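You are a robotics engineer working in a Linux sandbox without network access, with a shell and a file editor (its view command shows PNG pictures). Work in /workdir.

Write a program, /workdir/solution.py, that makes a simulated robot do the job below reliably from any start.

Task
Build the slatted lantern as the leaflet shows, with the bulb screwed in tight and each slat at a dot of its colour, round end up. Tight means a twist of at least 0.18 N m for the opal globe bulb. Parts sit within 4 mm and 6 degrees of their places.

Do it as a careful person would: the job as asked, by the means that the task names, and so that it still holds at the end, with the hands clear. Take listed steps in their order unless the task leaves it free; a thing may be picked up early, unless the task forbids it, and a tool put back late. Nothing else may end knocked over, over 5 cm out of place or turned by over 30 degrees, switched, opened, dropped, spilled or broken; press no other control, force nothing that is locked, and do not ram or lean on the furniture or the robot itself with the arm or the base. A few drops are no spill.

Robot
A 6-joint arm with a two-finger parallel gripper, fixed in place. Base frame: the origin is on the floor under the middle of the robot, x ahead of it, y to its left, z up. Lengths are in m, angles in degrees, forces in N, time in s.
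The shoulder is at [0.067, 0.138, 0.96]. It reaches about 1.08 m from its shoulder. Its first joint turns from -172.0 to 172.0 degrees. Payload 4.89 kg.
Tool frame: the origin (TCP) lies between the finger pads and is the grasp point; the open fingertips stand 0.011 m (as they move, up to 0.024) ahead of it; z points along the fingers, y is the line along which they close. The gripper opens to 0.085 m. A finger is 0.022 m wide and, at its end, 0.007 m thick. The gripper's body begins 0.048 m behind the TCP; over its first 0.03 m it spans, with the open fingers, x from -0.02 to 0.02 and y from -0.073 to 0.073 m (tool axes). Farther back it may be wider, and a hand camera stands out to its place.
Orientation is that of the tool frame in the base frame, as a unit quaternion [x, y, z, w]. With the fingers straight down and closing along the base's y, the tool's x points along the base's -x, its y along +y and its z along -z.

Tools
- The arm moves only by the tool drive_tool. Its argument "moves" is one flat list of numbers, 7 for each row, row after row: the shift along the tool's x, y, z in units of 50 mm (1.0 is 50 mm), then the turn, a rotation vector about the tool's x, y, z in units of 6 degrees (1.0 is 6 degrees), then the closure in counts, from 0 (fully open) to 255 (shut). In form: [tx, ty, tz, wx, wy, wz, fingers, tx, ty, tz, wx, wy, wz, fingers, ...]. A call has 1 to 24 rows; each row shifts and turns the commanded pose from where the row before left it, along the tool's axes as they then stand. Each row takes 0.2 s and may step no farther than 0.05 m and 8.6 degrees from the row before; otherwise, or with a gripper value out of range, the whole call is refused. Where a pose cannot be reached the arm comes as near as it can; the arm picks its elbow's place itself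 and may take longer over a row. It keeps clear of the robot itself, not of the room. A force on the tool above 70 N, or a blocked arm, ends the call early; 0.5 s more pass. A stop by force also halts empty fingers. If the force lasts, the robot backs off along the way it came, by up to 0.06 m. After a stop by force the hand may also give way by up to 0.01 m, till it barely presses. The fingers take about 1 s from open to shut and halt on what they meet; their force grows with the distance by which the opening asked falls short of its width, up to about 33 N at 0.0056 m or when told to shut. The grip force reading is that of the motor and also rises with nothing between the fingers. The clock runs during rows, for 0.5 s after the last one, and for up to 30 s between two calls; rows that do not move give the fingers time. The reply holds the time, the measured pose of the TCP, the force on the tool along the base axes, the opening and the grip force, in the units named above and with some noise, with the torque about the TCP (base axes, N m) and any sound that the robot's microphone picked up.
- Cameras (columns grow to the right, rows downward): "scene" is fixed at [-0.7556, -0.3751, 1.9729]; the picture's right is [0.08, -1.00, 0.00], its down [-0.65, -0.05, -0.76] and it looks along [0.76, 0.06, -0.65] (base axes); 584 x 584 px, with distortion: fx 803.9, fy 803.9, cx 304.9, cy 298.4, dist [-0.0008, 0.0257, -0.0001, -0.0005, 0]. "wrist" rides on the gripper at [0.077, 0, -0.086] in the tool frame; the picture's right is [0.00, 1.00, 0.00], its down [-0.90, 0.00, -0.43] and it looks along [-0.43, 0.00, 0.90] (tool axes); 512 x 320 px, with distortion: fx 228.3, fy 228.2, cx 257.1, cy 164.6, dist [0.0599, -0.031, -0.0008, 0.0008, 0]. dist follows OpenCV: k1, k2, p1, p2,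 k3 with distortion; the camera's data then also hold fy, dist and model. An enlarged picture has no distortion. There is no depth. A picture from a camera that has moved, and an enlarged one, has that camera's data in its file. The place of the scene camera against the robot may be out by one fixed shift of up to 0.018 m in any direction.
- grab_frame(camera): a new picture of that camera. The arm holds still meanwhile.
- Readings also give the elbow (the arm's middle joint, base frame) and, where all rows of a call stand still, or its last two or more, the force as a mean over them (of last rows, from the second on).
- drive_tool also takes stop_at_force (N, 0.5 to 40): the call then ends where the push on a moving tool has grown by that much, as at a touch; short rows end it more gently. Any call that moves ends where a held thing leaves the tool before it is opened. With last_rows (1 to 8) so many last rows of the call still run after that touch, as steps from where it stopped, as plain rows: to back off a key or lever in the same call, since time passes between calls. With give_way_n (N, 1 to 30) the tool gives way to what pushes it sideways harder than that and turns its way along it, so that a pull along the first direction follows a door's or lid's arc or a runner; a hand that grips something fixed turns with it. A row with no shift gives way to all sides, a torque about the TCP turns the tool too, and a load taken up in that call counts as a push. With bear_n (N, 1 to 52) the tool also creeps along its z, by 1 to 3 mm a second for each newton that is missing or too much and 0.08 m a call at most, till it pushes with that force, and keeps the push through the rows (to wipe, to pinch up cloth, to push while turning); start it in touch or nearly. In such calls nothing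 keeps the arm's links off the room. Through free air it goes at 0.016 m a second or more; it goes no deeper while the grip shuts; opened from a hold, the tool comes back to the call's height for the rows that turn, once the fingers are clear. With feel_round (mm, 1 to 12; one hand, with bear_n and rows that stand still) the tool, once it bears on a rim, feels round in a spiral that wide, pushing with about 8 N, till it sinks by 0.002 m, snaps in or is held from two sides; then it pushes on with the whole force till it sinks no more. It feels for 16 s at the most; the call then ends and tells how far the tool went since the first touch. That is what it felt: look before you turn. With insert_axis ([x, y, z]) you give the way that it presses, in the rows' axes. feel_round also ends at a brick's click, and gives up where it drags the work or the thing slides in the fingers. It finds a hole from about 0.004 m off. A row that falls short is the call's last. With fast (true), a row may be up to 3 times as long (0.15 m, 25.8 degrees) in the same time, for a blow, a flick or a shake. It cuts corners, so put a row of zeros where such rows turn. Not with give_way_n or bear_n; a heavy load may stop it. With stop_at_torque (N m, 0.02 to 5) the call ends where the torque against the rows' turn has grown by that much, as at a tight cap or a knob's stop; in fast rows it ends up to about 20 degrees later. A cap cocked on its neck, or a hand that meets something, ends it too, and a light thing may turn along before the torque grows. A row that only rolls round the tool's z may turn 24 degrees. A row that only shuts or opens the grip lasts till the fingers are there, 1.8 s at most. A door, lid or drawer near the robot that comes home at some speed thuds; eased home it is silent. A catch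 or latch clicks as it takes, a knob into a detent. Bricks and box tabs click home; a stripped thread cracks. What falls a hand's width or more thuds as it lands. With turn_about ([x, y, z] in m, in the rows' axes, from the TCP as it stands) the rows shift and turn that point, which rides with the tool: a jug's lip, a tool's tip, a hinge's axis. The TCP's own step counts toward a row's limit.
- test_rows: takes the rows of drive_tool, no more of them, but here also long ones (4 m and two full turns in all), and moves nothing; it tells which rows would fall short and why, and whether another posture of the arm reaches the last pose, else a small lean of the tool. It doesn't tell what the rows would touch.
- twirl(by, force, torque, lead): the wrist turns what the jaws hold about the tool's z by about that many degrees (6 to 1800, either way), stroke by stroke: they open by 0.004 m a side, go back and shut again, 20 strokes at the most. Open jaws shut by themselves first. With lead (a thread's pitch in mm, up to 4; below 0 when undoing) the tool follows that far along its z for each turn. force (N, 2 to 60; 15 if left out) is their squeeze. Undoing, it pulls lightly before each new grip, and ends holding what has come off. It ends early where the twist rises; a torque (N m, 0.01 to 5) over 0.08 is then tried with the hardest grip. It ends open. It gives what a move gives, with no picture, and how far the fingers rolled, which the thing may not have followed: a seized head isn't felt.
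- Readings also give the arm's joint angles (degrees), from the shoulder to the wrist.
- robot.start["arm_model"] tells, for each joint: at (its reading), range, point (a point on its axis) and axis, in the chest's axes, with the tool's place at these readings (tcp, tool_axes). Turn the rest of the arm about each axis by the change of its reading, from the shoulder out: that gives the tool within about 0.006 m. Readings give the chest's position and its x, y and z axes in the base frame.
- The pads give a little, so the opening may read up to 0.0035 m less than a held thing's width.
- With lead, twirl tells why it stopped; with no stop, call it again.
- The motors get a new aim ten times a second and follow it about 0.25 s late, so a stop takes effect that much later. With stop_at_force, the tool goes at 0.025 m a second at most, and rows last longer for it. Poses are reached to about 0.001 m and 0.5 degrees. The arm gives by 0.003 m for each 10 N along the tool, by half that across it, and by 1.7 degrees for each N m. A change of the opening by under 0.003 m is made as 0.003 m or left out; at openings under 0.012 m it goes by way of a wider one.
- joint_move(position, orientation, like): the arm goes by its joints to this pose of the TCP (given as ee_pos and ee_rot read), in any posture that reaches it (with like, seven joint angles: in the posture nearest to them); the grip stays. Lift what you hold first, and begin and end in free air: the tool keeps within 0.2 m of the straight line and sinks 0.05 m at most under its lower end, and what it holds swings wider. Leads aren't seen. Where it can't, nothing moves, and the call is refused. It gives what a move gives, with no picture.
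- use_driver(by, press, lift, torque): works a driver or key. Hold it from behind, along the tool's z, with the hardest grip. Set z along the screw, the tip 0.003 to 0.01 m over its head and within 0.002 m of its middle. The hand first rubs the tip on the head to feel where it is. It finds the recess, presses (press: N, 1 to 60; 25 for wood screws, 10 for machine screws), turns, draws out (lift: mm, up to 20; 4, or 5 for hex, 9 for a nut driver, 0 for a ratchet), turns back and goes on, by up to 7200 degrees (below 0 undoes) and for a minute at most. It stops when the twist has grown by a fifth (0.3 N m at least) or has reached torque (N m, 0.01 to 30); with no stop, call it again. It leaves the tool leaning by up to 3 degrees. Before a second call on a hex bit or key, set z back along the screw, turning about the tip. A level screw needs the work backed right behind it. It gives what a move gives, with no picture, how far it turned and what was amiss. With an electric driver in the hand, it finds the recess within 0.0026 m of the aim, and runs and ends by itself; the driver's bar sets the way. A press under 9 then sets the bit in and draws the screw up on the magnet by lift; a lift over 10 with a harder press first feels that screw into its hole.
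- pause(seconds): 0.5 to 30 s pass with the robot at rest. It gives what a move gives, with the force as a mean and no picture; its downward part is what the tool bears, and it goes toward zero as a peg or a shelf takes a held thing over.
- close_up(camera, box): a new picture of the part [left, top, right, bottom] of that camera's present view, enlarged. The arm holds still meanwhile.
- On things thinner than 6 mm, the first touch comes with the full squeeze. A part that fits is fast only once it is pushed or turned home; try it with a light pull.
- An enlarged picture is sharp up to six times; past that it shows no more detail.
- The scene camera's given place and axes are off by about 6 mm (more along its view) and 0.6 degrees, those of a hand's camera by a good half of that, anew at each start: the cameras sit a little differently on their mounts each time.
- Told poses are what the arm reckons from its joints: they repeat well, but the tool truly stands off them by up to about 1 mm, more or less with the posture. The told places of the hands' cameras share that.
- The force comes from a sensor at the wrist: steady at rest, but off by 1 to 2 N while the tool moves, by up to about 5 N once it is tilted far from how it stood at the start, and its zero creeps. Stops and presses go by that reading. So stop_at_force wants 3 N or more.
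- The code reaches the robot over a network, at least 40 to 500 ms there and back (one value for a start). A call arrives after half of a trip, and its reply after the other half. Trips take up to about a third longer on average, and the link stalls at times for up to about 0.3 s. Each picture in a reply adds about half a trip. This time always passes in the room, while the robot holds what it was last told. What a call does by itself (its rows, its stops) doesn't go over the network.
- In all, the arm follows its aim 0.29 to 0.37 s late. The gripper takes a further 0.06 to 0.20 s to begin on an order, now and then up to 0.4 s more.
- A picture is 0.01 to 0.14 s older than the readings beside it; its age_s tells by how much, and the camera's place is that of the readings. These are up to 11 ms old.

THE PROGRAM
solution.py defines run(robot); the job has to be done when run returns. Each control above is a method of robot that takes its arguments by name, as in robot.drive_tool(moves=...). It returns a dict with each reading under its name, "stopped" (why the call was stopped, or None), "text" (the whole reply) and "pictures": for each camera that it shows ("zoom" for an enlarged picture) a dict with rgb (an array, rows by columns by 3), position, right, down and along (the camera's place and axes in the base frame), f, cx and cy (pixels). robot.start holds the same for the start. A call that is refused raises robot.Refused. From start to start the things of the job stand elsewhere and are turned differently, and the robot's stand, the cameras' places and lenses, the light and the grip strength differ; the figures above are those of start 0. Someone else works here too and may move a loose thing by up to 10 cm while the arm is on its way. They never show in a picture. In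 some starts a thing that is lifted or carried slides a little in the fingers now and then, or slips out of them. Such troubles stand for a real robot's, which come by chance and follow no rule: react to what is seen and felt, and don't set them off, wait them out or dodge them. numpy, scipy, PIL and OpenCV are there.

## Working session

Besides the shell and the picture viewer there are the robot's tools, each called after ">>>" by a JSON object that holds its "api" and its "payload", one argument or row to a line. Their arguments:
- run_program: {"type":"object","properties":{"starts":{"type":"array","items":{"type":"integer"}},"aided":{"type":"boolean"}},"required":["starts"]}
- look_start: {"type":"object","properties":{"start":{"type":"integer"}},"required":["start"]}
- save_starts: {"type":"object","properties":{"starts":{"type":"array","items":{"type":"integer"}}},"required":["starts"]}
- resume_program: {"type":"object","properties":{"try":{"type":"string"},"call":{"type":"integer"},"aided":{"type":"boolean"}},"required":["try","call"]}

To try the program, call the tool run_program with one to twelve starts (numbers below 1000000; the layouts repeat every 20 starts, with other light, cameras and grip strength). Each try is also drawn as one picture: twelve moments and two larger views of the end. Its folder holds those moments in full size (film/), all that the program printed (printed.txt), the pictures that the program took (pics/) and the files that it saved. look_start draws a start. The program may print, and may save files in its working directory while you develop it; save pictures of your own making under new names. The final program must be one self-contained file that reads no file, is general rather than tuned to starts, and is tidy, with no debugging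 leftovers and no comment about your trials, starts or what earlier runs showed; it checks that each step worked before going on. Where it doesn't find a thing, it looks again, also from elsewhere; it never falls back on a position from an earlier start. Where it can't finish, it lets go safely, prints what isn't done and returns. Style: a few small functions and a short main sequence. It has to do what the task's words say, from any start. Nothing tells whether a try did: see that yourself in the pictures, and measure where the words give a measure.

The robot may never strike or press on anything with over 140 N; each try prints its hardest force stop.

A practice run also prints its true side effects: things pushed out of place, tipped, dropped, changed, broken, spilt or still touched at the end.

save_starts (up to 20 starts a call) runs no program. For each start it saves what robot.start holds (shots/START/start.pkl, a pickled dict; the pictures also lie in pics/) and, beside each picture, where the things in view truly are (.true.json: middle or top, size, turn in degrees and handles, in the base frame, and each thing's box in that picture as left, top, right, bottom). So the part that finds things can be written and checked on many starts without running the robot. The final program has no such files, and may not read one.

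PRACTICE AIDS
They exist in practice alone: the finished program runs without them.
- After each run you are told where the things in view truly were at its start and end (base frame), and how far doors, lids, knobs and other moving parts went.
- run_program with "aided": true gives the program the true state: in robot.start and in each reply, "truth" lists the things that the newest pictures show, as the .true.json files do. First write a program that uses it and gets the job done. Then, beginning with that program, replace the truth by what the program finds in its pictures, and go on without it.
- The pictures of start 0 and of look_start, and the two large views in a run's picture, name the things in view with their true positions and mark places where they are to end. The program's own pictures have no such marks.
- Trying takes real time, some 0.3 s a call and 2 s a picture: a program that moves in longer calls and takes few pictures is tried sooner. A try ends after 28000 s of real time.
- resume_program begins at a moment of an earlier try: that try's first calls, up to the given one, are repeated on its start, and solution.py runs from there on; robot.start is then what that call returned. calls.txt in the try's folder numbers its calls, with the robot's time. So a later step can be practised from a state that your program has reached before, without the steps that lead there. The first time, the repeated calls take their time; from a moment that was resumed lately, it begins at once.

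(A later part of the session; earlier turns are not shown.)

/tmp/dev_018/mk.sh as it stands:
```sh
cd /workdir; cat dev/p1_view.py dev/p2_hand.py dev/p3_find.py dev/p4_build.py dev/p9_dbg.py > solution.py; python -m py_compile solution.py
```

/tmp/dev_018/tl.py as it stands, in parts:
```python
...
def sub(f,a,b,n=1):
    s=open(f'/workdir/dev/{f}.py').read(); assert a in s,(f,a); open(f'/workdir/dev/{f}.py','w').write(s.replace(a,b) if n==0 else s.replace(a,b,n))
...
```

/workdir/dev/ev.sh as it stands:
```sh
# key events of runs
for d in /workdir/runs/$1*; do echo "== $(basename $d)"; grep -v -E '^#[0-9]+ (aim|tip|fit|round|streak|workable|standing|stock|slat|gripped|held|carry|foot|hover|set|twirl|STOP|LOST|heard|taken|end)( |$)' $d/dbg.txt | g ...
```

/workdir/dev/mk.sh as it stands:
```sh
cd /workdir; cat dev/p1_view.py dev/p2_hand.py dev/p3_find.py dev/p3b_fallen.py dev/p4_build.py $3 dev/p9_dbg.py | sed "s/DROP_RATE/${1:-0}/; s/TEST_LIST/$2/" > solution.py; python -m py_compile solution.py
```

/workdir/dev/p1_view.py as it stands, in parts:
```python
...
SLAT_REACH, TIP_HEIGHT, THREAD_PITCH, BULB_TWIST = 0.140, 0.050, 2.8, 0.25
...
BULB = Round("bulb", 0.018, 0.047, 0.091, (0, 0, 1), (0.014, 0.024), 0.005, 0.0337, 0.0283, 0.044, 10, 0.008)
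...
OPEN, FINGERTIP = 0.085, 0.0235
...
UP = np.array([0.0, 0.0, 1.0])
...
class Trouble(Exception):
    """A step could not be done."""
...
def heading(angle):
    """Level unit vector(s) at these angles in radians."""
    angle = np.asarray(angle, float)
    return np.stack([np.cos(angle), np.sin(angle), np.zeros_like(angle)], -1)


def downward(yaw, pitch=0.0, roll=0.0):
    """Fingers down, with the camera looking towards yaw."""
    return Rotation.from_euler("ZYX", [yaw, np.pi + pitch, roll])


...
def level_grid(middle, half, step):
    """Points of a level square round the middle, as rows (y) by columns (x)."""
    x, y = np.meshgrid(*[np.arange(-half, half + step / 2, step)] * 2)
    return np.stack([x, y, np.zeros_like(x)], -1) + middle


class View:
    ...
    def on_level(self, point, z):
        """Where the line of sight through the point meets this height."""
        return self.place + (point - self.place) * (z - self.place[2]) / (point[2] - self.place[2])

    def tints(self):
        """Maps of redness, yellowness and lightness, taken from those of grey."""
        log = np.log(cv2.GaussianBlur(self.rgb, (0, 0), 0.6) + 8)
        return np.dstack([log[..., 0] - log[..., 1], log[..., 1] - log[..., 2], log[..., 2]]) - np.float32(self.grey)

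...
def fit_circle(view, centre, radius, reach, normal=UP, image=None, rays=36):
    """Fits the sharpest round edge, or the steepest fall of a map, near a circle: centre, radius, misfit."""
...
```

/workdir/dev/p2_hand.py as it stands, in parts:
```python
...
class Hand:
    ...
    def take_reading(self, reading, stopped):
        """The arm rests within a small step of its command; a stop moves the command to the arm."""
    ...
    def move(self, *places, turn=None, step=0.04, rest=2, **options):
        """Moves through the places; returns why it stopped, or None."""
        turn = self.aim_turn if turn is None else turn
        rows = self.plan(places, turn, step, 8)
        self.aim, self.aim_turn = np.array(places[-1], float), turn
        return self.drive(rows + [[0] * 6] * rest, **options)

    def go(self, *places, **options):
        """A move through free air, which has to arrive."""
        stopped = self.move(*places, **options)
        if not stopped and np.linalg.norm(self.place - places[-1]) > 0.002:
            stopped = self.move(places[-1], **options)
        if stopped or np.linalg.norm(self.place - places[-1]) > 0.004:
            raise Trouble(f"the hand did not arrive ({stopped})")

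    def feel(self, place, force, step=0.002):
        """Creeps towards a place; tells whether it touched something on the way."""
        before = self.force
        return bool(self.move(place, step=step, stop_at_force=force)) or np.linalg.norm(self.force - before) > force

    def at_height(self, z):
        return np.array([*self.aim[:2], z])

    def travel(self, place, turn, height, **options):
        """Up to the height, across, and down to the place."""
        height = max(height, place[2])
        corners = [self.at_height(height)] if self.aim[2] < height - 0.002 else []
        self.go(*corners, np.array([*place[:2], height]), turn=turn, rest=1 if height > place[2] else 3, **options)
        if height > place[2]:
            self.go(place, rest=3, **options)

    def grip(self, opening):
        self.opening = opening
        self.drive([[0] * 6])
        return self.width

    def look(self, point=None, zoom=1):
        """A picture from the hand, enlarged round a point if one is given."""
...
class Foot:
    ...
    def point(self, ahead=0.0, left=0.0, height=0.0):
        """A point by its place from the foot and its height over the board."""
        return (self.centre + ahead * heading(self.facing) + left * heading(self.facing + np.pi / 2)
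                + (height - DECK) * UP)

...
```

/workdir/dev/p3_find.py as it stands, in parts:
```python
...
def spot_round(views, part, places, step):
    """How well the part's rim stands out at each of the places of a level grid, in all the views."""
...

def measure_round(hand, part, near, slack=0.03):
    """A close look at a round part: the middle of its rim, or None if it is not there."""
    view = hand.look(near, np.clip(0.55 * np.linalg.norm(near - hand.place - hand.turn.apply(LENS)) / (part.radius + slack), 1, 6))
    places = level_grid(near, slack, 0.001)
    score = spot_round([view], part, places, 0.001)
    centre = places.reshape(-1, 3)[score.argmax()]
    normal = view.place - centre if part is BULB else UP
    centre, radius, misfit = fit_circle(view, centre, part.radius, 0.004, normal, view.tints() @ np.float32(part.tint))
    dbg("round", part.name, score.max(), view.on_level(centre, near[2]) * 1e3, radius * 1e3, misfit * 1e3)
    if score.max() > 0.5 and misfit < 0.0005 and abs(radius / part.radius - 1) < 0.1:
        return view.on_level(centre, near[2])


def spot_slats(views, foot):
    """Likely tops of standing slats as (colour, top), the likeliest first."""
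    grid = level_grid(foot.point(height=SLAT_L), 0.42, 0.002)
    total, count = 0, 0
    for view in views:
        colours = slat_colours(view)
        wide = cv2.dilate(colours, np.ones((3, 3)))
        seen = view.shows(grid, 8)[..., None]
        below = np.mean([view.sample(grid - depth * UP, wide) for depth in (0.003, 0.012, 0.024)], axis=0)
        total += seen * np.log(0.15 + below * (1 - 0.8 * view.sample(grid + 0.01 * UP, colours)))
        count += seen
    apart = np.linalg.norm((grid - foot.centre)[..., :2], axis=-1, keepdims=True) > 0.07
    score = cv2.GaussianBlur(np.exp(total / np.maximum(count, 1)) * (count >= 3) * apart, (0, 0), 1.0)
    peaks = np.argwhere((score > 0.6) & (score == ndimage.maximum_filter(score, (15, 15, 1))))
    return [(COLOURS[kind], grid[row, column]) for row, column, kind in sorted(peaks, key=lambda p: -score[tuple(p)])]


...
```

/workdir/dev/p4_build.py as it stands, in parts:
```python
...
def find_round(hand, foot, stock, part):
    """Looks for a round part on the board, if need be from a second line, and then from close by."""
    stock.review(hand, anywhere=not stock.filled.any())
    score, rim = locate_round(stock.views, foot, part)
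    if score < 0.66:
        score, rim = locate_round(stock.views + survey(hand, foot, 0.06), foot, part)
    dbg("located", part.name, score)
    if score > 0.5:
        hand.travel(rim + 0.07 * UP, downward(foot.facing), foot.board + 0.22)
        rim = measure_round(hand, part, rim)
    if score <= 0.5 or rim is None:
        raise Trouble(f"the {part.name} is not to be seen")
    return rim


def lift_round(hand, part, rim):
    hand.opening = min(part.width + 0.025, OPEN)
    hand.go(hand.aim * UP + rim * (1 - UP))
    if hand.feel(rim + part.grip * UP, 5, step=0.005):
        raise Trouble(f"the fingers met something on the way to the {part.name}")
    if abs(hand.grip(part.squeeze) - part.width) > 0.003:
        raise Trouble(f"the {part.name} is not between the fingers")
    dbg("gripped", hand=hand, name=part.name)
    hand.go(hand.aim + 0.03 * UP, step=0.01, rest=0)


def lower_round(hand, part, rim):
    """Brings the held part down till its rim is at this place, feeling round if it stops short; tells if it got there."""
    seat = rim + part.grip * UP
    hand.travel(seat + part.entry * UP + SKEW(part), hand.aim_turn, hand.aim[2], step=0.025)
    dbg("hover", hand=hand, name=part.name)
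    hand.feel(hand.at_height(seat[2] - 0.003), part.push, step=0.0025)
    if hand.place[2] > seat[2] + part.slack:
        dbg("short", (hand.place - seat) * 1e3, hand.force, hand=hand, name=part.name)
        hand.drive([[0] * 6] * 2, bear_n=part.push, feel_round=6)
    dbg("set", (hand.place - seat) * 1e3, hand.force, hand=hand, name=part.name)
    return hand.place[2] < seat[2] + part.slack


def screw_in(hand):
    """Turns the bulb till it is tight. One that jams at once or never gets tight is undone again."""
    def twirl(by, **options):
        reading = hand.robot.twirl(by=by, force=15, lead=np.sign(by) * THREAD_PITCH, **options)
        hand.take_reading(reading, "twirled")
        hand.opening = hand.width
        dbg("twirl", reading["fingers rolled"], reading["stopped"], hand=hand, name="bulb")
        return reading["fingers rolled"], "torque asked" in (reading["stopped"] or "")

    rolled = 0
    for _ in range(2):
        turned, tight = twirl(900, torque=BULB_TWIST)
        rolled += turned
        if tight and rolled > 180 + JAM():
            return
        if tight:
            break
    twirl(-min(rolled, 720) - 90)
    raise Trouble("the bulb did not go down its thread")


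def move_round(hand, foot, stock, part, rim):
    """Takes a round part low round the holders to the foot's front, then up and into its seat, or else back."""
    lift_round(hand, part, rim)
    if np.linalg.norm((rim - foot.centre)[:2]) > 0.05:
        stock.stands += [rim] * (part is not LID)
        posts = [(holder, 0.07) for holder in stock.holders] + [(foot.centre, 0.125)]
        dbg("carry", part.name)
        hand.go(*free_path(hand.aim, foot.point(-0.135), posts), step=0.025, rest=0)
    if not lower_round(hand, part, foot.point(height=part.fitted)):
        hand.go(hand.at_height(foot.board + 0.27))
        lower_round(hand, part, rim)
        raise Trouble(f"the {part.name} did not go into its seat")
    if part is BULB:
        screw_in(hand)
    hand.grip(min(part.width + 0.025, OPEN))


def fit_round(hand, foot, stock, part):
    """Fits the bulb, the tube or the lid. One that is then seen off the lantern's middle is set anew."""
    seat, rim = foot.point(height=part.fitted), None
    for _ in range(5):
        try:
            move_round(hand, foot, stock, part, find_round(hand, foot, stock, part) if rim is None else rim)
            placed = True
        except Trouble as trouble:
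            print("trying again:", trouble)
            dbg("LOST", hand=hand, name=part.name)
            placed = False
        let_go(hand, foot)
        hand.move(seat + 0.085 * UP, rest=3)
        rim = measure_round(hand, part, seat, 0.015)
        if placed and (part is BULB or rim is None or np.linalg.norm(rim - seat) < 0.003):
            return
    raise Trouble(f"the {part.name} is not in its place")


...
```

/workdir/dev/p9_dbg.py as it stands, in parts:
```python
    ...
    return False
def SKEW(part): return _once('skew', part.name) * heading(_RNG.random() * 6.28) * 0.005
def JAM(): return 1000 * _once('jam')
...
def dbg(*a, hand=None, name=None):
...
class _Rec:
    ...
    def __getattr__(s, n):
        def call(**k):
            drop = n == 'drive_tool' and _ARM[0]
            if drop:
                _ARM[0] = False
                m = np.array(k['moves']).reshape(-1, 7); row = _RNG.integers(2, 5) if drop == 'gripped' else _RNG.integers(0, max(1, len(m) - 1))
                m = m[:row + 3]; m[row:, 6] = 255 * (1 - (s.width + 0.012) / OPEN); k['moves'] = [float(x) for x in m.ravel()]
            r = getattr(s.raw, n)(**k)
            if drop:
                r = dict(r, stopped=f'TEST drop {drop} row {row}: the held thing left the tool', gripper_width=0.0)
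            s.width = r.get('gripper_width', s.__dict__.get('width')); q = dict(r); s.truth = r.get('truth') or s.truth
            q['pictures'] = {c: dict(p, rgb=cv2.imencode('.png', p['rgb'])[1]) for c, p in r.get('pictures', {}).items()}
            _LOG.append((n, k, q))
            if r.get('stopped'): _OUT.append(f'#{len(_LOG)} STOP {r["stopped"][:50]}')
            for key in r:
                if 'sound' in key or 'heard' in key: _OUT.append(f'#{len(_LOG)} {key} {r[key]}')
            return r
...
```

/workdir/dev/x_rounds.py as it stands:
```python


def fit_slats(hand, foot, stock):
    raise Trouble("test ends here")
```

```bash
cd /workdir/runs; for s in 0 4 7 14; do echo "== $s"; grep -v -E 'stock|located| foot ' 027_start$s/dbg.txt | sed -E 's/TRUE (opal globe|diffuser|lantern) //; s/ p \[[^]]*\]//; s/yaw.*//; s/PRINT trying again:/!/; s/the twist at the wrist rose to the//' | cut -c1-135 | head -48; done
```

```text
== 0
#33 round bulb 0.93 [715.48 -99.93 804.81] 18.10 0.10
#36 gripped | w 33.6 bulb inhand [2.58 -0.02 19.70] tilt 1 
#38 carry bulb
#39 TEST skew bulb
#40 hover | w 33.6 bulb inhand [2.44 0.26 19.30] tilt 1 
#42 STOP stopped in row 13: the force on the tool changed b
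#42 short [5.68 1.41 21.79] [0.10 -0.10 0.70] | w 33.6 bulb inhand [3.15 -0.45 19.59] tilt 1 
#44 STOP stopped in row 2: it sank and bears again, or is h
#44 set [1.28 -1.29 3.89] [0.50 -0.70 0.50] | w 33.6 bulb inhand [2.56 -0.09 18.71] tilt 0 
#46 STOP  torque asked fo
#46 twirl 526.00  torque asked for | w 49.3 bulb inhand [1.50 0.40 21.70] tilt 0 
#47 TEST jam 
#48 STOP it has come off its thread and is still held
#48 twirl -616.00 it has come off its thread and is still held | w 33.9 bulb inhand [-0.35 0.43 25.09] tilt 1 
#49 ! the bulb did not go down its thread
#49 LOST | w 33.9 bulb inhand [-0.35 0.43 25.09] tilt 1 
#55 round bulb 0.99 [522.17 -337.69 848.81] 18.40 0.12
#58 gripped | w 33.6 bulb inhand [3.16 0.38 15.39] tilt 1 
#61 hover | w 33.6 bulb inhand [2.99 -0.24 15.30] tilt 1 
#63 STOP stopped in row 19: the force on the tool changed b
#63 set [0.08 0.01 4.19] [-0.40 -0.80 -2.00] | w 33.6 bulb inhand [4.41 0.32 14.99] tilt 4 
#65 STOP  torque asked fo
#65 twirl 553.00  torque asked for | w 49.3 bulb inhand [-1.31 0.97 22.51] tilt 5 
#72 round bulb 0.98 [523.02 -337.89 848.81] 18.51 0.15
#89 round tube 0.71 [234.98 -490.15 864.34] 25.34 0.04
#92 gripped | w 56.3 tube inhand [-0.43 0.58 34.80] tilt 0 
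#94 TEST fall tube
#94 carry tube
#95 STOP TEST drop carry row 10: the held thing left the to
#95 ! the hand did not arrive (TEST drop carry row 10: the held thing left the tool)
#95 LOST | w 0.0 tube inhand [-0.58 -5.75 65.71] tilt 0 
#101 round tube 0.18 [534.13 -320.43 890.34] 24.81 0.84
#125 ! the tube is not to be seen
#125 LOST | w 85.3 tube inhand [56.14 317.21 222.70] tilt 5 
#131 round tube 0.73 [521.39 -339.37 890.34] 25.85 0.35
#134 gripped | w 57.1 tube inhand [5.44 0.61 29.41] tilt 5 
#136 TEST skew tube
#137 hover | w 56.8 tube inhand [5.04 -0.35 29.72] tilt 4 
#140 STOP stopped in row 20: the force on the tool changed b
#140 set [4.59 2.28 11.26] [0.30 -1.50 1.40] | w 56.3 tube inhand [4.89 0.23 29.60] tilt 4 
#147 round tube 0.72 [520.73 -338.16 890.34] 25.97 0.39
#150 gripped | w 57.1 tube inhand [3.34 0.67 28.20] tilt 3 
#153 hover | w 57.1 tube inhand [3.43 0.62 27.89] tilt 3 
#156 STOP stopped in row 20: the force on the tool changed b
#156 set [-0.71 0.88 9.16] [-0.30 -0.70 0.90] | w 56.8 tube inhand [3.65 0.68 28.49] tilt 3 
#163 round tube 0.73 [519.92 -338.86 890.34] 25.91 0.36
#166 gripped | w 58.0 tube inhand [4.52 0.71 29.22] tilt 4 
#169 hover | w 56.8 tube inhand [4.98 1.05 29.70] tilt 3 
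== 4
#33 round bulb 0.96 [679.63 -134.60 805.59] 18.14 0.12
#36 gripped | w 33.6 bulb inhand [1.82 -0.18 20.20] tilt 1 
#38 carry bulb
#39 TEST skew bulb
#40 hover | w 33.6 bulb inhand [0.78 0.35 19.40] tilt 1 
#42 STOP stopped in row 13: the force on the tool changed b
#42 short [-2.12 -5.01 21.01] [-1.30 -1.00 0.70] | w 33.6 bulb inhand [0.96 0.06 19.60] tilt 1 
#44 STOP stopped in row 2: it sank and bears again, or is h
#44 set [-0.32 -1.41 3.41] [-0.10 -0.60 1.70] | w 33.6 bulb inhand [1.09 0.28 19.00] tilt 0 
#46 STOP  torque asked fo
#46 twirl 526.00  torque asked for | w 48.7 bulb inhand [1.28 0.77 22.41] tilt 0 
#47 TEST jam 
#48 STOP it has come off its thread and is still held
#48 twirl -616.00 it has come off its thread and is still held | w 33.9 bulb inhand [-1.23 0.08 24.62] tilt 1 
#49 ! the bulb did not go down its thread
#49 LOST | w 33.9 bulb inhand [-1.23 0.08 24.62] tilt 1 
#55 round bulb 0.99 [486.17 -373.17 849.59] 18.50 0.11
#58 gripped | w 33.6 bulb inhand [2.34 0.31 16.31] tilt 1 
#61 hover | w 33.6 bulb inhand [2.56 0.09 16.51] tilt 1 
#63 set [1.38 -1.81 0.61] [1.40 -5.20 6.50] | w 33.6 bulb inhand [2.59 1.01 16.19] tilt 0 
#65 STOP  torque asked fo
#65 twirl 526.00  torque asked for | w 48.7 bulb inhand [0.89 -0.14 18.50] tilt 0 
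#72 round bulb 0.98 [484.59 -371.29 849.59] 17.94 0.12
#89 round tube 0.82 [201.21 -526.96 858.72] 26.25 0.07
#92 gripped | w 56.3 tube inhand [0.58 0.80 30.70] tilt 0 
#94 TEST fall tube
#94 carry tube
#95 STOP TEST drop carry row 6: the held thing left the too
#95 ! the hand did not arrive (TEST drop carry row 6: the held thing left the tool)
#95 LOST | w 0.0 tube inhand [0.54 -6.24 60.13] tilt 0 
#101 round tube 0.18 [474.69 -374.10 884.72] 25.20 1.42
#125 ! the tube is not to be seen
#125 LOST | w 85.1 tube inhand [60.59 319.59 224.25] tilt 0 
#131 round tube 0.77 [484.12 -371.16 884.72] 26.33 0.05
#134 gripped | w 57.1 tube inhand [1.33 0.02 29.80] tilt 0 
#136 TEST skew tube
#137 hover | w 57.1 tube inhand [1.40 0.38 29.80] tilt 0 
#140 STOP stopped in row 21: the force on the tool changed b
#140 set [5.06 0.20 9.48] [-0.50 -0.80 0.80] | w 56.8 tube inhand [2.32 -0.40 30.20] tilt 0 
#147 round tube 0.77 [484.04 -371.30 884.72] 26.36 0.05
#147 PRINT not done: slats, lid (test ends here)
#147 end | w 85.1 tube inhand [1.28 -0.50 134.60] tilt 0 
== 7
#33 round bulb 0.98 [750.55 -64.86 805.36] 18.03 0.08
#36 gripped | w 33.6 bulb inhand [2.02 -0.29 21.10] tilt 1 
#38 carry bulb
#39 TEST skew bulb
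#40 hover | w 33.6 bulb inhand [1.75 -0.39 21.10] tilt 1 
#42 STOP stopped in row 12: the force on the tool changed b
#42 short [-0.42 4.39 22.34] [-0.40 0.00 0.80] | w 33.6 bulb inhand [2.11 0.10 20.70] tilt 2 
#44 set [5.08 4.69 12.44] [-0.10 0.40 6.60] | w 33.2 bulb inhand [2.27 0.94 10.80] tilt 8 
#49 hover | w 33.2 bulb inhand [2.75 1.89 8.41] tilt 9 
#51 STOP stopped in row 18: the force on the tool changed b
#51 set [-0.05 0.16 6.24] [-0.70 -0.50 1.90] | w 33.2 bulb inhand [2.97 2.25 7.61] tilt 11 
#52 ! the bulb did not go into its seat
#52 LOST | w 33.2 bulb inhand [2.97 2.25 7.61] tilt 11 
#54 STOP stopped in row 2: the force on the tool changed by
#59 round bulb 0.25 [561.33 -315.17 849.36] 18.14 1.30
#74 round bulb 0.87 [756.55 -94.50 805.36] 15.36 0.45
#74 ! the bulb is not to be seen
#74 LOST | w 84.8 bulb inhand [0.04 18.56 96.12] tilt 105 
#80 round bulb 0.19 [561.21 -316.10 849.36] 18.24 1.60
#95 round bulb 0.87 [756.03 -94.65 805.36] 15.10 0.35
#95 ! the bulb is not to be seen
#95 LOST | w 84.8 bulb inhand [0.01 18.85 95.04] tilt 105 
#101 round bulb 0.20 [562.44 -315.94 849.36] 18.01 1.55
#116 round bulb 0.87 [756.25 -94.91 805.36] 15.10 0.20
#116 ! the bulb is not to be seen
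#116 LOST | w 84.8 bulb inhand [0.01 18.84 96.34] tilt 105 
#122 round bulb 0.22 [561.95 -315.28 849.36] 18.44 1.28
#137 round bulb 0.87 [756.46 -94.90 805.36] 15.09 0.22
#137 ! the bulb is not to be seen
#137 LOST | w 84.8 bulb inhand [0.64 19.20 95.94] tilt 105 
#143 round bulb 0.20 [560.71 -316.42 849.36] 18.88 1.24
#143 PRINT not done: bulb, tube, slats, lid (the bulb is not in its place)
== 14
#33 round bulb 0.94 [749.24 -204.72 805.80] 17.99 0.09
#36 gripped | w 33.6 bulb inhand [1.04 -0.82 20.20] tilt 1 
#38 carry bulb
#39 TEST skew bulb
#40 hover | w 33.6 bulb inhand [0.69 -0.61 20.10] tilt 1 
#42 STOP stopped in row 13: the force on the tool changed b
#42 short [-3.36 -0.46 21.50] [0.30 -0.30 1.60] | w 33.6 bulb inhand [1.18 -0.54 20.30] tilt 2 
#44 set [-9.36 0.24 17.20] [-1.60 -4.30 8.20] | w 33.2 bulb inhand [0.80 2.01 15.98] tilt 9 
#49 hover | w 33.2 bulb inhand [0.21 1.56 15.91] tilt 10 
#51 STOP stopped in row 16: the force on the tool changed b
#51 short [0.16 0.32 13.70] [0.50 -0.50 1.50] | w 33.2 bulb inhand [0.57 1.38 15.50] tilt 10 
#53 set [0.26 -5.38 6.30] [2.30 -0.30 5.80] | w 33.2 bulb inhand [1.84 1.05 10.11] tilt 15 
#54 ! the bulb did not go into its seat
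#54 LOST | w 33.2 bulb inhand [1.84 1.05 10.11] tilt 15 
#56 STOP stopped in row 2: the force on the tool changed by
#61 round bulb 0.22 [568.82 -445.62 849.80] 18.42 1.59
#88 round bulb 0.74 [502.73 -201.88 805.80] 17.87 2.19
#88 ! the bulb is not to be seen
#88 LOST | w 85.2 bulb inhand [-179.49 193.14 104.50] tilt 77 
#94 round bulb 0.23 [568.84 -445.48 849.80] 18.62 1.84
#121 round bulb 0.74 [499.82 -204.02 805.80] 17.70 1.39
#121 ! the bulb is not to be seen
#121 LOST | w 85.2 bulb inhand [-179.42 193.92 105.00] tilt 77 
#127 round bulb 0.24 [568.04 -447.13 849.80] 17.76 1.33
#154 round bulb 0.75 [504.20 -199.95 805.80] 17.88 1.14
#154 ! the bulb is not to be seen
#154 LOST | w 85.2 bulb inhand [-180.32 191.15 105.20] tilt 77 
#160 round bulb 0.22 [568.46 -445.95 849.80] 18.56 1.63
#187 round bulb 0.75 [503.57 -203.34 805.80] 19.53 1.19
#187 ! the bulb is not to be seen
#187 LOST | w 85.2 bulb inhand [-179.99 194.20 104.90] tilt 77 
#193 round bulb 0.24 [567.93 -446.64 849.80] 18.01 1.70
#193 PRINT not done: bulb, tube, slats, lid (the bulb is not in its place)
```

```bash
cd /workdir/dev; cat > /tmp/e.py <<'E'
from tl import *
s=open('p4_build.py').read()
a=s.index('def lower_round'); b=s.index('def move_round')
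s=s[:a]+'''def lower_round(hand, part, rim):
    """Brings the held part's rim down to this place, trying all round it if it stops short; tells if it got there."""
    seat = rim + part.grip * UP + SKEW(part)
    hand.travel(seat + part.entry * UP, hand.aim_turn, hand.aim[2], step=0.025)
    dbg("hover", hand=hand, name=part.name)
    for aside in 0.0035 * heading(np.radians([0, 180, 60, 240, 120, 300, 0])):
        hand.feel(hand.at_height(seat[2] - 0.003), part.push, step=0.0025)
        dbg("set", (hand.place - seat) * 1e3, hand.force, hand=hand, name=part.name)
        if hand.place[2] < seat[2] + part.slack:
            return True
        clear = max(hand.place[2] + 0.004, seat[2] + 0.026)
        hand.go(hand.at_height(clear), (seat + aside) * (1 - UP) + clear * UP, step=0.01)
    return False


def screw_in(hand, foot):
    """Lets the bulb settle in its socket and turns it till it is tight. If it jams at once, it is undone first."""
    def twirl(by, **options):
        reading = hand.robot.twirl(by=by, force=15, lead=np.sign(by) * THREAD_PITCH, **options)
        hand.take_reading(reading, "twirled")
        dbg("twirl", reading["fingers rolled"], reading["stopped"], hand=hand, name="bulb")
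        return "torque asked" in (reading["stopped"] or "") and reading["fingers rolled"] > 180 + JAM()

    for _ in range(3):
        hand.grip(BULB.width + 0.008)
        hand.go(foot.point(height=BULB.fitted + BULB.grip + 0.003), step=0.005)
        dbg("settled", hand=hand, name="bulb")
        if twirl(1080, torque=BULB_TWIST):
            return
        twirl(-720)
    hand.grip(BULB.width + 0.008)
    raise Trouble("the bulb does not go down its thread")


'''+s[b:]
s=s.replace('screw_in(hand)\n','screw_in(hand, foot)\n')
open('p4_build.py','w').write(s)
sub('p9_dbg',"m = m[:row + 3];","shut = OPEN * (1 - m[0, 6] / 255); m = m[:row + 3];")
sub('p9_dbg',"gripper_width=0.0)","gripper_width=shut)")
E
/tmp/py /tmp/e.py; sh mk.sh 0 skew,jam,fall dev/x_rounds.py; cat > rv.sh <<'E'
for d in /workdir/runs/$1*; do echo "== $(basename $d)"; grep -E ' (round|gripped|hover|set|settled|twirl|TEST|PRINT|LOST|located) ' $d/dbg.txt | grep -v -E 'slat|STOP' | sed -E 's/TRUE (opal globe|diffuser|lantern) //; s/ p \[[^]]*\]//; s/yaw.*//; s/PRINT trying again:/!/; s/the twist at the wrist rose to the//; s/inhand //' | cut -c1-120 | head -${2:-40}; done
E
```

```text
(no output)
```

>>> {"api": "run_program", "payload": {
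  "starts": [0,7,14],
  "aided": true
}}

```text
start 0: the program ran to its end; ended at 421 s after 130 calls; force stops 0; side effects: none; picture: runs/028_start0/film.png
truly, at the start (base frame, m): diffuser tube middle [0.236, -0.491, 0.809], turned -135.0 degrees; red slat middle [0.651, -0.224, 0.834], turned -45.0 degrees; plain slat middle [0.352, -0.411, 0.834], turned -45.0 degrees; blue slat middle [0.622, -0.254, 0.834], turned -45.0 degrees; red slat middle [0.381, -0.381, 0.834], turned -45.0 degrees; plain slat middle [0.322, -0.44, 0.834], turned -45.0 degrees; blue slat middle [0.681, -0.194, 0.834], turned -45.0 degrees; red slat middle [0.565, -0.197, 0.834], turned -45.0 degrees; plain slat middle [0.378, -0.497, 0.834], turned -45.0 degrees; blue slat middle [0.438, -0.437, 0.834], turned -45.0 degrees; red slat middle [0.408, -0.467, 0.834], turned -45.0 degrees; plain slat middle [0.595, -0.167, 0.834], turned -45.0 degrees; blue slat middle [0.625, -0.138, 0.834], turned -45.0 degrees; lantern lid middle [0.344, -0.588, 0.782], turned -135.0 degrees; opal globe bulb middle [0.713, -0.099, 0.791], turned -135.0 degrees
truly, at the end (base frame, m): diffuser tube middle [0.519, -0.335, 0.835], turned -135.0 degrees; red slat middle [0.651, -0.224, 0.834], turned -45.0 degrees; plain slat middle [0.351, -0.411, 0.834], turned -45.0 degrees; blue slat middle [0.621, -0.254, 0.834], turned -45.0 degrees; red slat middle [0.381, -0.381, 0.834], turned -45.0 degrees; plain slat middle [0.322, -0.441, 0.834], turned -45.0 degrees; blue slat middle [0.681, -0.195, 0.834], turned -45.0 degrees; red slat middle [0.565, -0.197, 0.834], turned -45.0 degrees; plain slat middle [0.378, -0.497, 0.834], turned -45.0 degrees; blue slat middle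 [0.438, -0.438, 0.834], turned -45.0 degrees; red slat middle [0.408, -0.468, 0.834], turned -45.0 degrees; plain slat middle [0.595, -0.168, 0.834], turned -45.0 degrees; blue slat middle [0.624, -0.138, 0.834], turned -45.0 degrees; lantern lid middle [0.344, -0.588, 0.782], turned -135.0 degrees; opal globe bulb middle [0.518, -0.335, 0.835], turned -158.0 degrees; lantern foot middle [0.519, -0.335, 0.791], turned -134.0 degrees
not done: slats, lid (test ends here)

start 7: the program ran to its end; ended at 1297 s after 260 calls; force stops 0; side effects: none; picture: runs/028_start7/film.png
truly, at the start (base frame, m): diffuser tube middle [0.272, -0.455, 0.809], turned -135.0 degrees; red slat middle [0.687, -0.188, 0.834], turned -45.0 degrees; plain slat middle [0.387, -0.375, 0.834], turned -45.0 degrees; blue slat middle [0.657, -0.218, 0.834], turned -45.0 degrees; red slat middle [0.417, -0.345, 0.834], turned -45.0 degrees; plain slat middle [0.357, -0.405, 0.834], turned -45.0 degrees; blue slat middle [0.717, -0.159, 0.834], turned -45.0 degrees; red slat middle [0.601, -0.162, 0.834], turned -45.0 degrees; plain slat middle [0.414, -0.461, 0.834], turned -45.0 degrees; blue slat middle [0.473, -0.402, 0.834], turned -45.0 degrees; red slat middle [0.444, -0.432, 0.834], turned -45.0 degrees; plain slat middle [0.63, -0.132, 0.834], turned -45.0 degrees; blue slat middle [0.66, -0.102, 0.834], turned -45.0 degrees; lantern lid middle [0.379, -0.553, 0.782], turned -135.0 degrees; opal globe bulb middle [0.748, -0.063, 0.791], turned -135.0 degrees; lantern foot middle [0.554, -0.3, 0.791], turned -135.0 degrees
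truly, at the end (base frame, m): diffuser tube middle [0.272, -0.455, 0.809], turned -135.0 degrees; red slat middle [0.687, -0.189, 0.834], turned -45.0 degrees; plain slat middle [0.387, -0.376, 0.834], turned -45.0 degrees; blue slat middle [0.657, -0.219, 0.834], turned -45.0 degrees; red slat middle [0.416, -0.346, 0.834], turned -45.0 degrees; plain slat middle [0.357, -0.405, 0.834], turned -45.0 degrees; blue slat middle [0.716, -0.159, 0.834], turned -45.0 degrees; red slat middle [0.6, -0.162, 0.834], turned -45.0 degrees; plain slat middle [0.414, -0.462, 0.834], turned -45.0 degrees; blue slat middle [0.473, -0.402, 0.834], turned -45.0 degrees; red slat middle [0.443, -0.432, 0.834], turned -45.0 degrees; plain slat middle [0.63, -0.132, 0.834], turned -45.0 degrees; blue slat middle [0.66, -0.103, 0.834], turned -45.0 degrees; lantern lid middle [0.379, -0.553, 0.782], turned -135.0 degrees; opal globe bulb middle [0.557, -0.292, 0.835], turned 171.0 degrees; lantern foot middle [0.555, -0.3, 0.791], turned -135.0 degrees
not done: bulb, tube, slats, lid (the bulb is not in its place)

start 14: the program ran to its end; ended at 372 s after 139 calls; force stops 0; side effects: none; picture: runs/028_start14/film.png
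truly, at the start (base frame, m): diffuser tube middle [0.271, -0.597, 0.809], turned -135.0 degrees; red slat middle [0.687, -0.33, 0.834], turned -45.0 degrees; plain slat middle [0.387, -0.517, 0.834], turned -45.0 degrees; blue slat middle [0.657, -0.36, 0.834], turned -45.0 degrees; red slat middle [0.417, -0.487, 0.834], turned -45.0 degrees; plain slat middle [0.357, -0.546, 0.834], turned -45.0 degrees; blue slat middle [0.717, -0.3, 0.834], turned -45.0 degrees; red slat middle [0.601, -0.303, 0.834], turned -45.0 degrees; plain slat middle [0.414, -0.603, 0.834], turned -45.0 degrees; blue slat middle [0.473, -0.544, 0.834], turned -45.0 degrees; red slat middle [0.444, -0.573, 0.834], turned -45.0 degrees; plain slat middle [0.63, -0.273, 0.834], turned -45.0 degrees; blue slat middle [0.66, -0.244, 0.834], turned -45.0 degrees; lantern lid middle [0.379, -0.694, 0.782], turned -135.0 degrees; opal globe bulb middle [0.748, -0.205, 0.791], turned -135.0 degrees; lantern foot middle [0.554, -0.441, 0.791], turned -135.0 degrees
truly, at the end (base frame, m): diffuser tube middle [0.554, -0.441, 0.835], turned -133.0 degrees; red slat middle [0.686, -0.33, 0.834], turned -45.0 degrees; plain slat middle [0.387, -0.517, 0.834], turned -45.0 degrees; blue slat middle [0.657, -0.36, 0.834], turned -45.0 degrees; red slat middle [0.416, -0.487, 0.834], turned -45.0 degrees; plain slat middle [0.357, -0.547, 0.834], turned -45.0 degrees; blue slat middle [0.716, -0.301, 0.834], turned -45.0 degrees; red slat middle [0.6, -0.304, 0.834], turned -45.0 degrees; plain slat middle [0.413, -0.603, 0.834], turned -45.0 degrees; blue slat middle [0.473, -0.544, 0.834], turned -45.0 degrees; red slat middle [0.443, -0.574, 0.834], turned -45.0 degrees; plain slat middle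 [0.63, -0.274, 0.834], turned -45.0 degrees; blue slat middle [0.66, -0.244, 0.834], turned -45.0 degrees; lantern lid middle [0.379, -0.694, 0.782], turned -135.0 degrees; opal globe bulb middle [0.554, -0.442, 0.835], turned -151.0 degrees; lantern foot middle [0.554, -0.441, 0.791], turned -134.0 degrees
not done: slats, lid (test ends here)
```

```bash
sh /workdir/dev/rv.sh 028
```

```text
== 028_start0
#30 located bulb 0.75
#33 round bulb 0.94 [715.42 -99.74 805.06] 18.10 0.11
#36 gripped | w 33.6 bulb [2.33 -0.21 19.70] tilt 2 
#39 TEST skew bulb
#40 hover | w 33.6 bulb [1.91 -0.21 18.60] tilt 2 
#42 set [0.75 0.19 21.24] [0.00 -0.30 1.20] | w 33.6 bulb [1.85 -0.24 19.30] tilt 2 
#45 set [3.55 1.59 4.34] [-0.40 3.10 1.20] | w 33.6 bulb [2.11 0.16 19.40] tilt 0 
#48 settled | w 42.0 bulb [0.58 -0.87 18.11] tilt 0 
#50 twirl 521.00  torque asked for | w 48.7 bulb [0.16 0.09 18.90] tilt 0 
#51 TEST jam 
#52 twirl -691.00 it has come off its thread and is still held | w 33.6 bulb [-0.31 -0.44 20.40] tilt 0 
#55 settled | w 41.5 bulb [-1.08 0.41 17.51] tilt 0 
#57 twirl 542.00  torque asked for | w 49.3 bulb [0.92 0.39 19.92] tilt 0 
#64 round bulb 0.99 [520.72 -336.70 849.06] 17.89 0.10
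#78 located tube 0.83
#81 round tube 0.77 [237.44 -492.48 858.08] 26.44 0.04
#84 gripped | w 56.3 tube [1.08 -0.16 30.80] tilt 0 
#86 TEST fall tube
#87 ! the hand did not arrive (TEST drop carry row 10: the held thing left the tool)
#87 LOST | w 51.7 tube [3.33 -5.42 59.95] tilt 0 
#93 round tube 0.35 [505.30 -328.24 884.08] 25.90 1.88
#105 located tube 0.87
#108 round tube 0.76 [404.91 -258.92 858.08] 26.44 0.03
#111 gripped | w 56.3 tube [2.90 0.12 29.31] tilt 0 
#114 TEST skew tube
#115 hover | w 56.3 tube [2.62 -0.16 30.01] tilt 0 
#118 set [0.09 -0.48 9.22] [0.80 -1.20 1.20] | w 56.3 tube [2.83 0.48 29.31] tilt 0 
#125 round tube 0.73 [520.76 -336.59 884.08] 26.44 0.03
== 028_start14
#30 located bulb 0.74
#33 round bulb 0.95 [748.95 -204.61 805.64] 18.02 0.13
#36 gripped | w 33.6 bulb [0.53 -0.22 20.30] tilt 0 
#39 TEST skew bulb
#40 hover | w 33.6 bulb [0.09 -1.41 19.50] tilt 0 
#42 set [-0.36 0.34 21.36] [0.00 -0.20 1.40] | w 33.6 bulb [0.73 -1.05 20.00] tilt 1 
#45 set [3.14 -0.16 21.46] [0.10 -0.10 2.10] | w 33.6 bulb [0.73 -0.34 20.10] tilt 2 
#48 set [-3.06 -0.66 21.06] [0.10 -0.40 1.10] | w 33.6 bulb [1.65 -0.55 19.69] tilt 3 
#51 set [1.44 3.34 21.26] [0.70 -0.80 2.10] | w 33.6 bulb [1.29 -0.20 19.89] tilt 4 
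#54 set [-2.56 -3.26 3.86] [-0.40 -0.50 1.60] | w 33.6 bulb [1.06 -0.46 19.49] tilt 0 
#57 settled | w 42.0 bulb [-0.15 -0.12 18.40] tilt 0 
#59 twirl 526.00  torque asked for | w 48.4 bulb [-0.60 0.54 20.91] tilt 0 
#60 TEST jam 
#61 twirl -691.00 it has come off its thread and is still held | w 34.0 bulb [0.29 0.14 23.61] tilt 2 
#64 settled | w 41.6 bulb [0.20 -0.84 18.01] tilt 0 
#66 twirl 540.00  torque asked for | w 48.4 bulb [0.00 -0.52 20.81] tilt 0 
#73 round bulb 0.98 [554.25 -441.49 849.64] 17.84 0.10
#87 located tube 0.83
#90 round tube 0.75 [271.48 -597.33 858.92] 26.45 0.02
#93 gripped | w 56.4 tube [-0.10 -0.41 31.70] tilt 0 
#95 TEST fall tube
#96 ! the hand did not arrive (TEST drop carry row 5: the held thing left the tool)
#96 LOST | w 51.7 tube [-0.33 -5.99 61.62] tilt 0 
#102 round tube 0.36 [543.74 -433.21 884.92] 23.48 1.10
#114 located tube 0.87
#117 round tube 0.79 [355.89 -446.18 858.92] 26.39 0.04
#120 gripped | w 56.4 tube [-0.36 0.25 30.10] tilt 0 
#123 TEST skew tube
#124 hover | w 56.4 tube [-0.87 -0.62 30.30] tilt 0 
#127 set [-0.50 -0.62 8.98] [-0.20 -0.30 0.80] | w 56.4 tube [-0.45 -0.76 29.90] tilt 1 
#134 round tube 0.72 [553.65 -441.06 884.92] 26.43 0.03
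== 028_start7
#30 located bulb 0.78
#33 round bulb 0.98 [750.36 -64.94 805.44] 18.02 0.08
#36 gripped | w 33.6 bulb [1.87 0.13 19.30] tilt 0 
#39 TEST skew bulb
#40 hover | w 33.6 bulb [1.73 0.51 18.50] tilt 0 
#42 set [-0.12 0.21 20.56] [-0.40 0.40 1.00] | w 33.6 bulb [1.94 0.58 19.00] tilt 1 
#45 set [3.88 -0.59 20.56] [0.00 0.90 1.20] | w 33.6 bulb [1.80 0.44 19.00] tilt 3 
#48 set [-3.52 0.21 20.36] [-0.10 -0.40 1.10] | w 33.6 bulb [2.40 0.14 18.80] tilt 4 
#51 set [1.38 3.31 20.26] [-0.20 -0.10 0.90] | w 33.6 bulb [3.64 0.16 18.71] tilt 5 
#54 set [-1.52 -3.59 19.66] [-0.30 -0.10 0.80] | w 33.6 bulb [3.68 0.01 18.10] tilt 7 
#57 set [-1.62 3.31 19.66] [-0.30 0.20 1.30] | w 33.6 bulb [3.64 0.16 18.11] tilt 9 
#60 set [1.58 -3.69 18.86] [0.10 -1.30 0.90] | w 33.2 bulb [4.52 0.71 17.30] tilt 12 
#65 hover | w 33.2 bulb [3.58 1.36 14.11] tilt 10 
#67 set [-0.16 -0.56 11.76] [-0.90 0.10 1.30] | w 33.2 bulb [4.71 1.64 13.21] tilt 12 
#70 set [3.34 0.64 11.76] [-0.20 -0.10 0.10] | w 33.2 bulb [4.25 1.81 13.20] tilt 13 
#73 set [-3.66 0.14 11.26] [0.00 0.40 0.90] | w 33.2 bulb [5.34 1.45 12.69] tilt 15 
#76 set [1.54 2.54 10.86] [-0.20 0.40 0.20] | w 33.2 bulb [5.90 1.73 12.29] tilt 17 
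#79 set [-1.26 -3.16 9.96] [0.20 -0.20 0.30] | w 33.2 bulb [5.83 1.38 11.39] tilt 20 
#82 set [-2.76 3.94 -2.64] [-1.60 1.10 1.30] | w 33.2 bulb [7.50 2.37 10.81] tilt 28 
#83 ! the bulb did not go into its seat
#83 LOST | w 33.2 bulb [7.50 2.37 10.81] tilt 28 
#90 round bulb 0.24 [562.42 -314.34 849.44] 18.35 1.19
#102 located bulb 0.76
#105 round bulb 0.92 [753.08 -63.80 805.44] 16.89 0.45
#108 gripped | w 34.4 bulb [9.75 3.41 22.80] tilt 68 
#112 hover | w 34.0 bulb [8.78 2.60 20.99] tilt 66 
#114 set [0.53 -0.73 1.06] [-0.60 0.10 1.70] | w 34.0 bulb [9.91 2.46 20.49] tilt 69 
#117 settled | w 42.4 bulb [8.85 2.81 21.69] tilt 68 
#119 twirl 1050.00 None | w 49.6 bulb [-9.81 -3.94 23.72] tilt 70 
#121 twirl -300.00 it has come off its thread and is still held | w 34.0 bulb [-10.74 -3.45 23.27] tilt 69 
#124 settled | w 42.4 bulb [-8.54 -1.21 22.28] tilt 68 
#126 twirl 1080.00 None | w 49.1 bulb [10.11 2.18 23.99] tilt 70 
#128 twirl -180.00 it has come off its thread and is still held | w 34.0 bulb [9.47 1.96 24.71] tilt 69 
#131 settled | w 42.4 bulb [8.09 -0.64 22.68] tilt 69 
#133 twirl 1080.00 None | w 49.1 bulb [-8.97 -1.37 24.22] tilt 69 
#135 twirl -180.00 it has come off its thread and is still held | w 34.0 bulb [-9.84 -1.28 24.09] tilt 69 
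#137 ! the bulb does not go down its thread
#137 LOST | w 42.4 bulb [-8.58 -2.09 30.09] tilt 69 
#143 round bulb 0.96 [554.30 -303.64 849.44] 17.11 0.45
#146 gripped | w 36.0 bulb [9.81 5.86 19.91] tilt 67 
```

```bash
cd /workdir/dev; cat > /tmp/e.py <<'E'
from tl import *
s=open('p3_find.py').read()
a=s.index('def measure_round'); b=s.index('def spot_slats')
s=s[:a]+'''def measure_round(hand, foot, part, near, slack):
    """Close looks at a round part from two opposite sides: the middle of its rim, or None if it is not there."""
    centres, slopes = [], []
    for yaw in (-np.pi / 2, np.pi / 2):
        hand.go(near + 0.08 * UP, turn=downward(foot.facing + yaw), rest=3)
        view = hand.look(near, 0.1 / (part.radius + slack))
        places = level_grid(near, slack, 0.001)
        score = spot_round([view], part, places, 0.001)
        centre = places.reshape(-1, 3)[score.argmax()]
        normal = view.place - centre if part is BULB else UP
        centre, radius, misfit = fit_circle(view, centre, part.radius, 0.004, normal, view.tints() @ np.float32(part.tint))
        dbg("round", part.name, score.max(), view.on_level(centre, near[2]) * 1e3, radius * 1e3, misfit * 1e3)
        if score.max() < 0.5 or misfit > 0.0005 or abs(radius / part.radius - 1) > 0.1:
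            return None
        centres.append(view.on_level(centre, near[2]))
        slopes.append(view.on_level(centre, near[2] + 1) - centres[-1])
    rise = np.linalg.lstsq((slopes[0] - slopes[1])[:, None], centres[1] - centres[0], rcond=None)[0][0]
    dbg("round", "mean", np.mean(centres, 0) * 1e3, "rise", rise * 1e3)
    return np.mean(centres, 0) + rise * (abs(rise) > 0.0045) * np.mean(slopes, 0)


'''+s[b:]
open('p3_find.py','w').write(s)
sub('p4_build','''        hand.travel(rim + 0.07 * UP, downward(foot.facing), foot.board + 0.22)
        rim = measure_round(hand, part, rim)
''','''        hand.travel(rim + 0.08 * UP, downward(foot.facing - np.pi / 2), foot.board + 0.22)
        rim = measure_round(hand, foot, part, rim, 0.03)
''')
sub('p4_build','''def lift_round(hand, part, rim):
    hand.opening = min(part.width + 0.025, OPEN)
    hand.go(hand.aim * UP + rim * (1 - UP))
''','''def lift_round(hand, foot, part, rim):
    hand.opening = min(part.width + 0.025, OPEN)
    hand.go(hand.aim * UP + rim * (1 - UP), turn=downward(foot.facing))
''')
sub('p4_build','lift_round(hand, part, rim)','lift_round(hand, foot, part, rim)')
sub('p4_build','''        hand.move(seat + 0.085 * UP, rest=3)
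        rim = measure_round(hand, part, seat, 0.015)
''','''        rim = measure_round(hand, foot, part, seat, 0.015)
''')
open('x_rounds.py','w').write('''

def fit_slats(hand, foot, stock):
    raise Trouble("test ends here")
''')
E
/tmp/py /tmp/e.py; sh mk.sh 0.3 skewlid,fall,drag; sed -i "s/def SKEW(part): return _once('skew', part.name)/def SKEW(part): return (_once('skew', part.name) or _once('skew' + part.name))/" p9_dbg.py; sh mk.sh 0.3 skewlid,fall,drag
```

```text
(no output)
```

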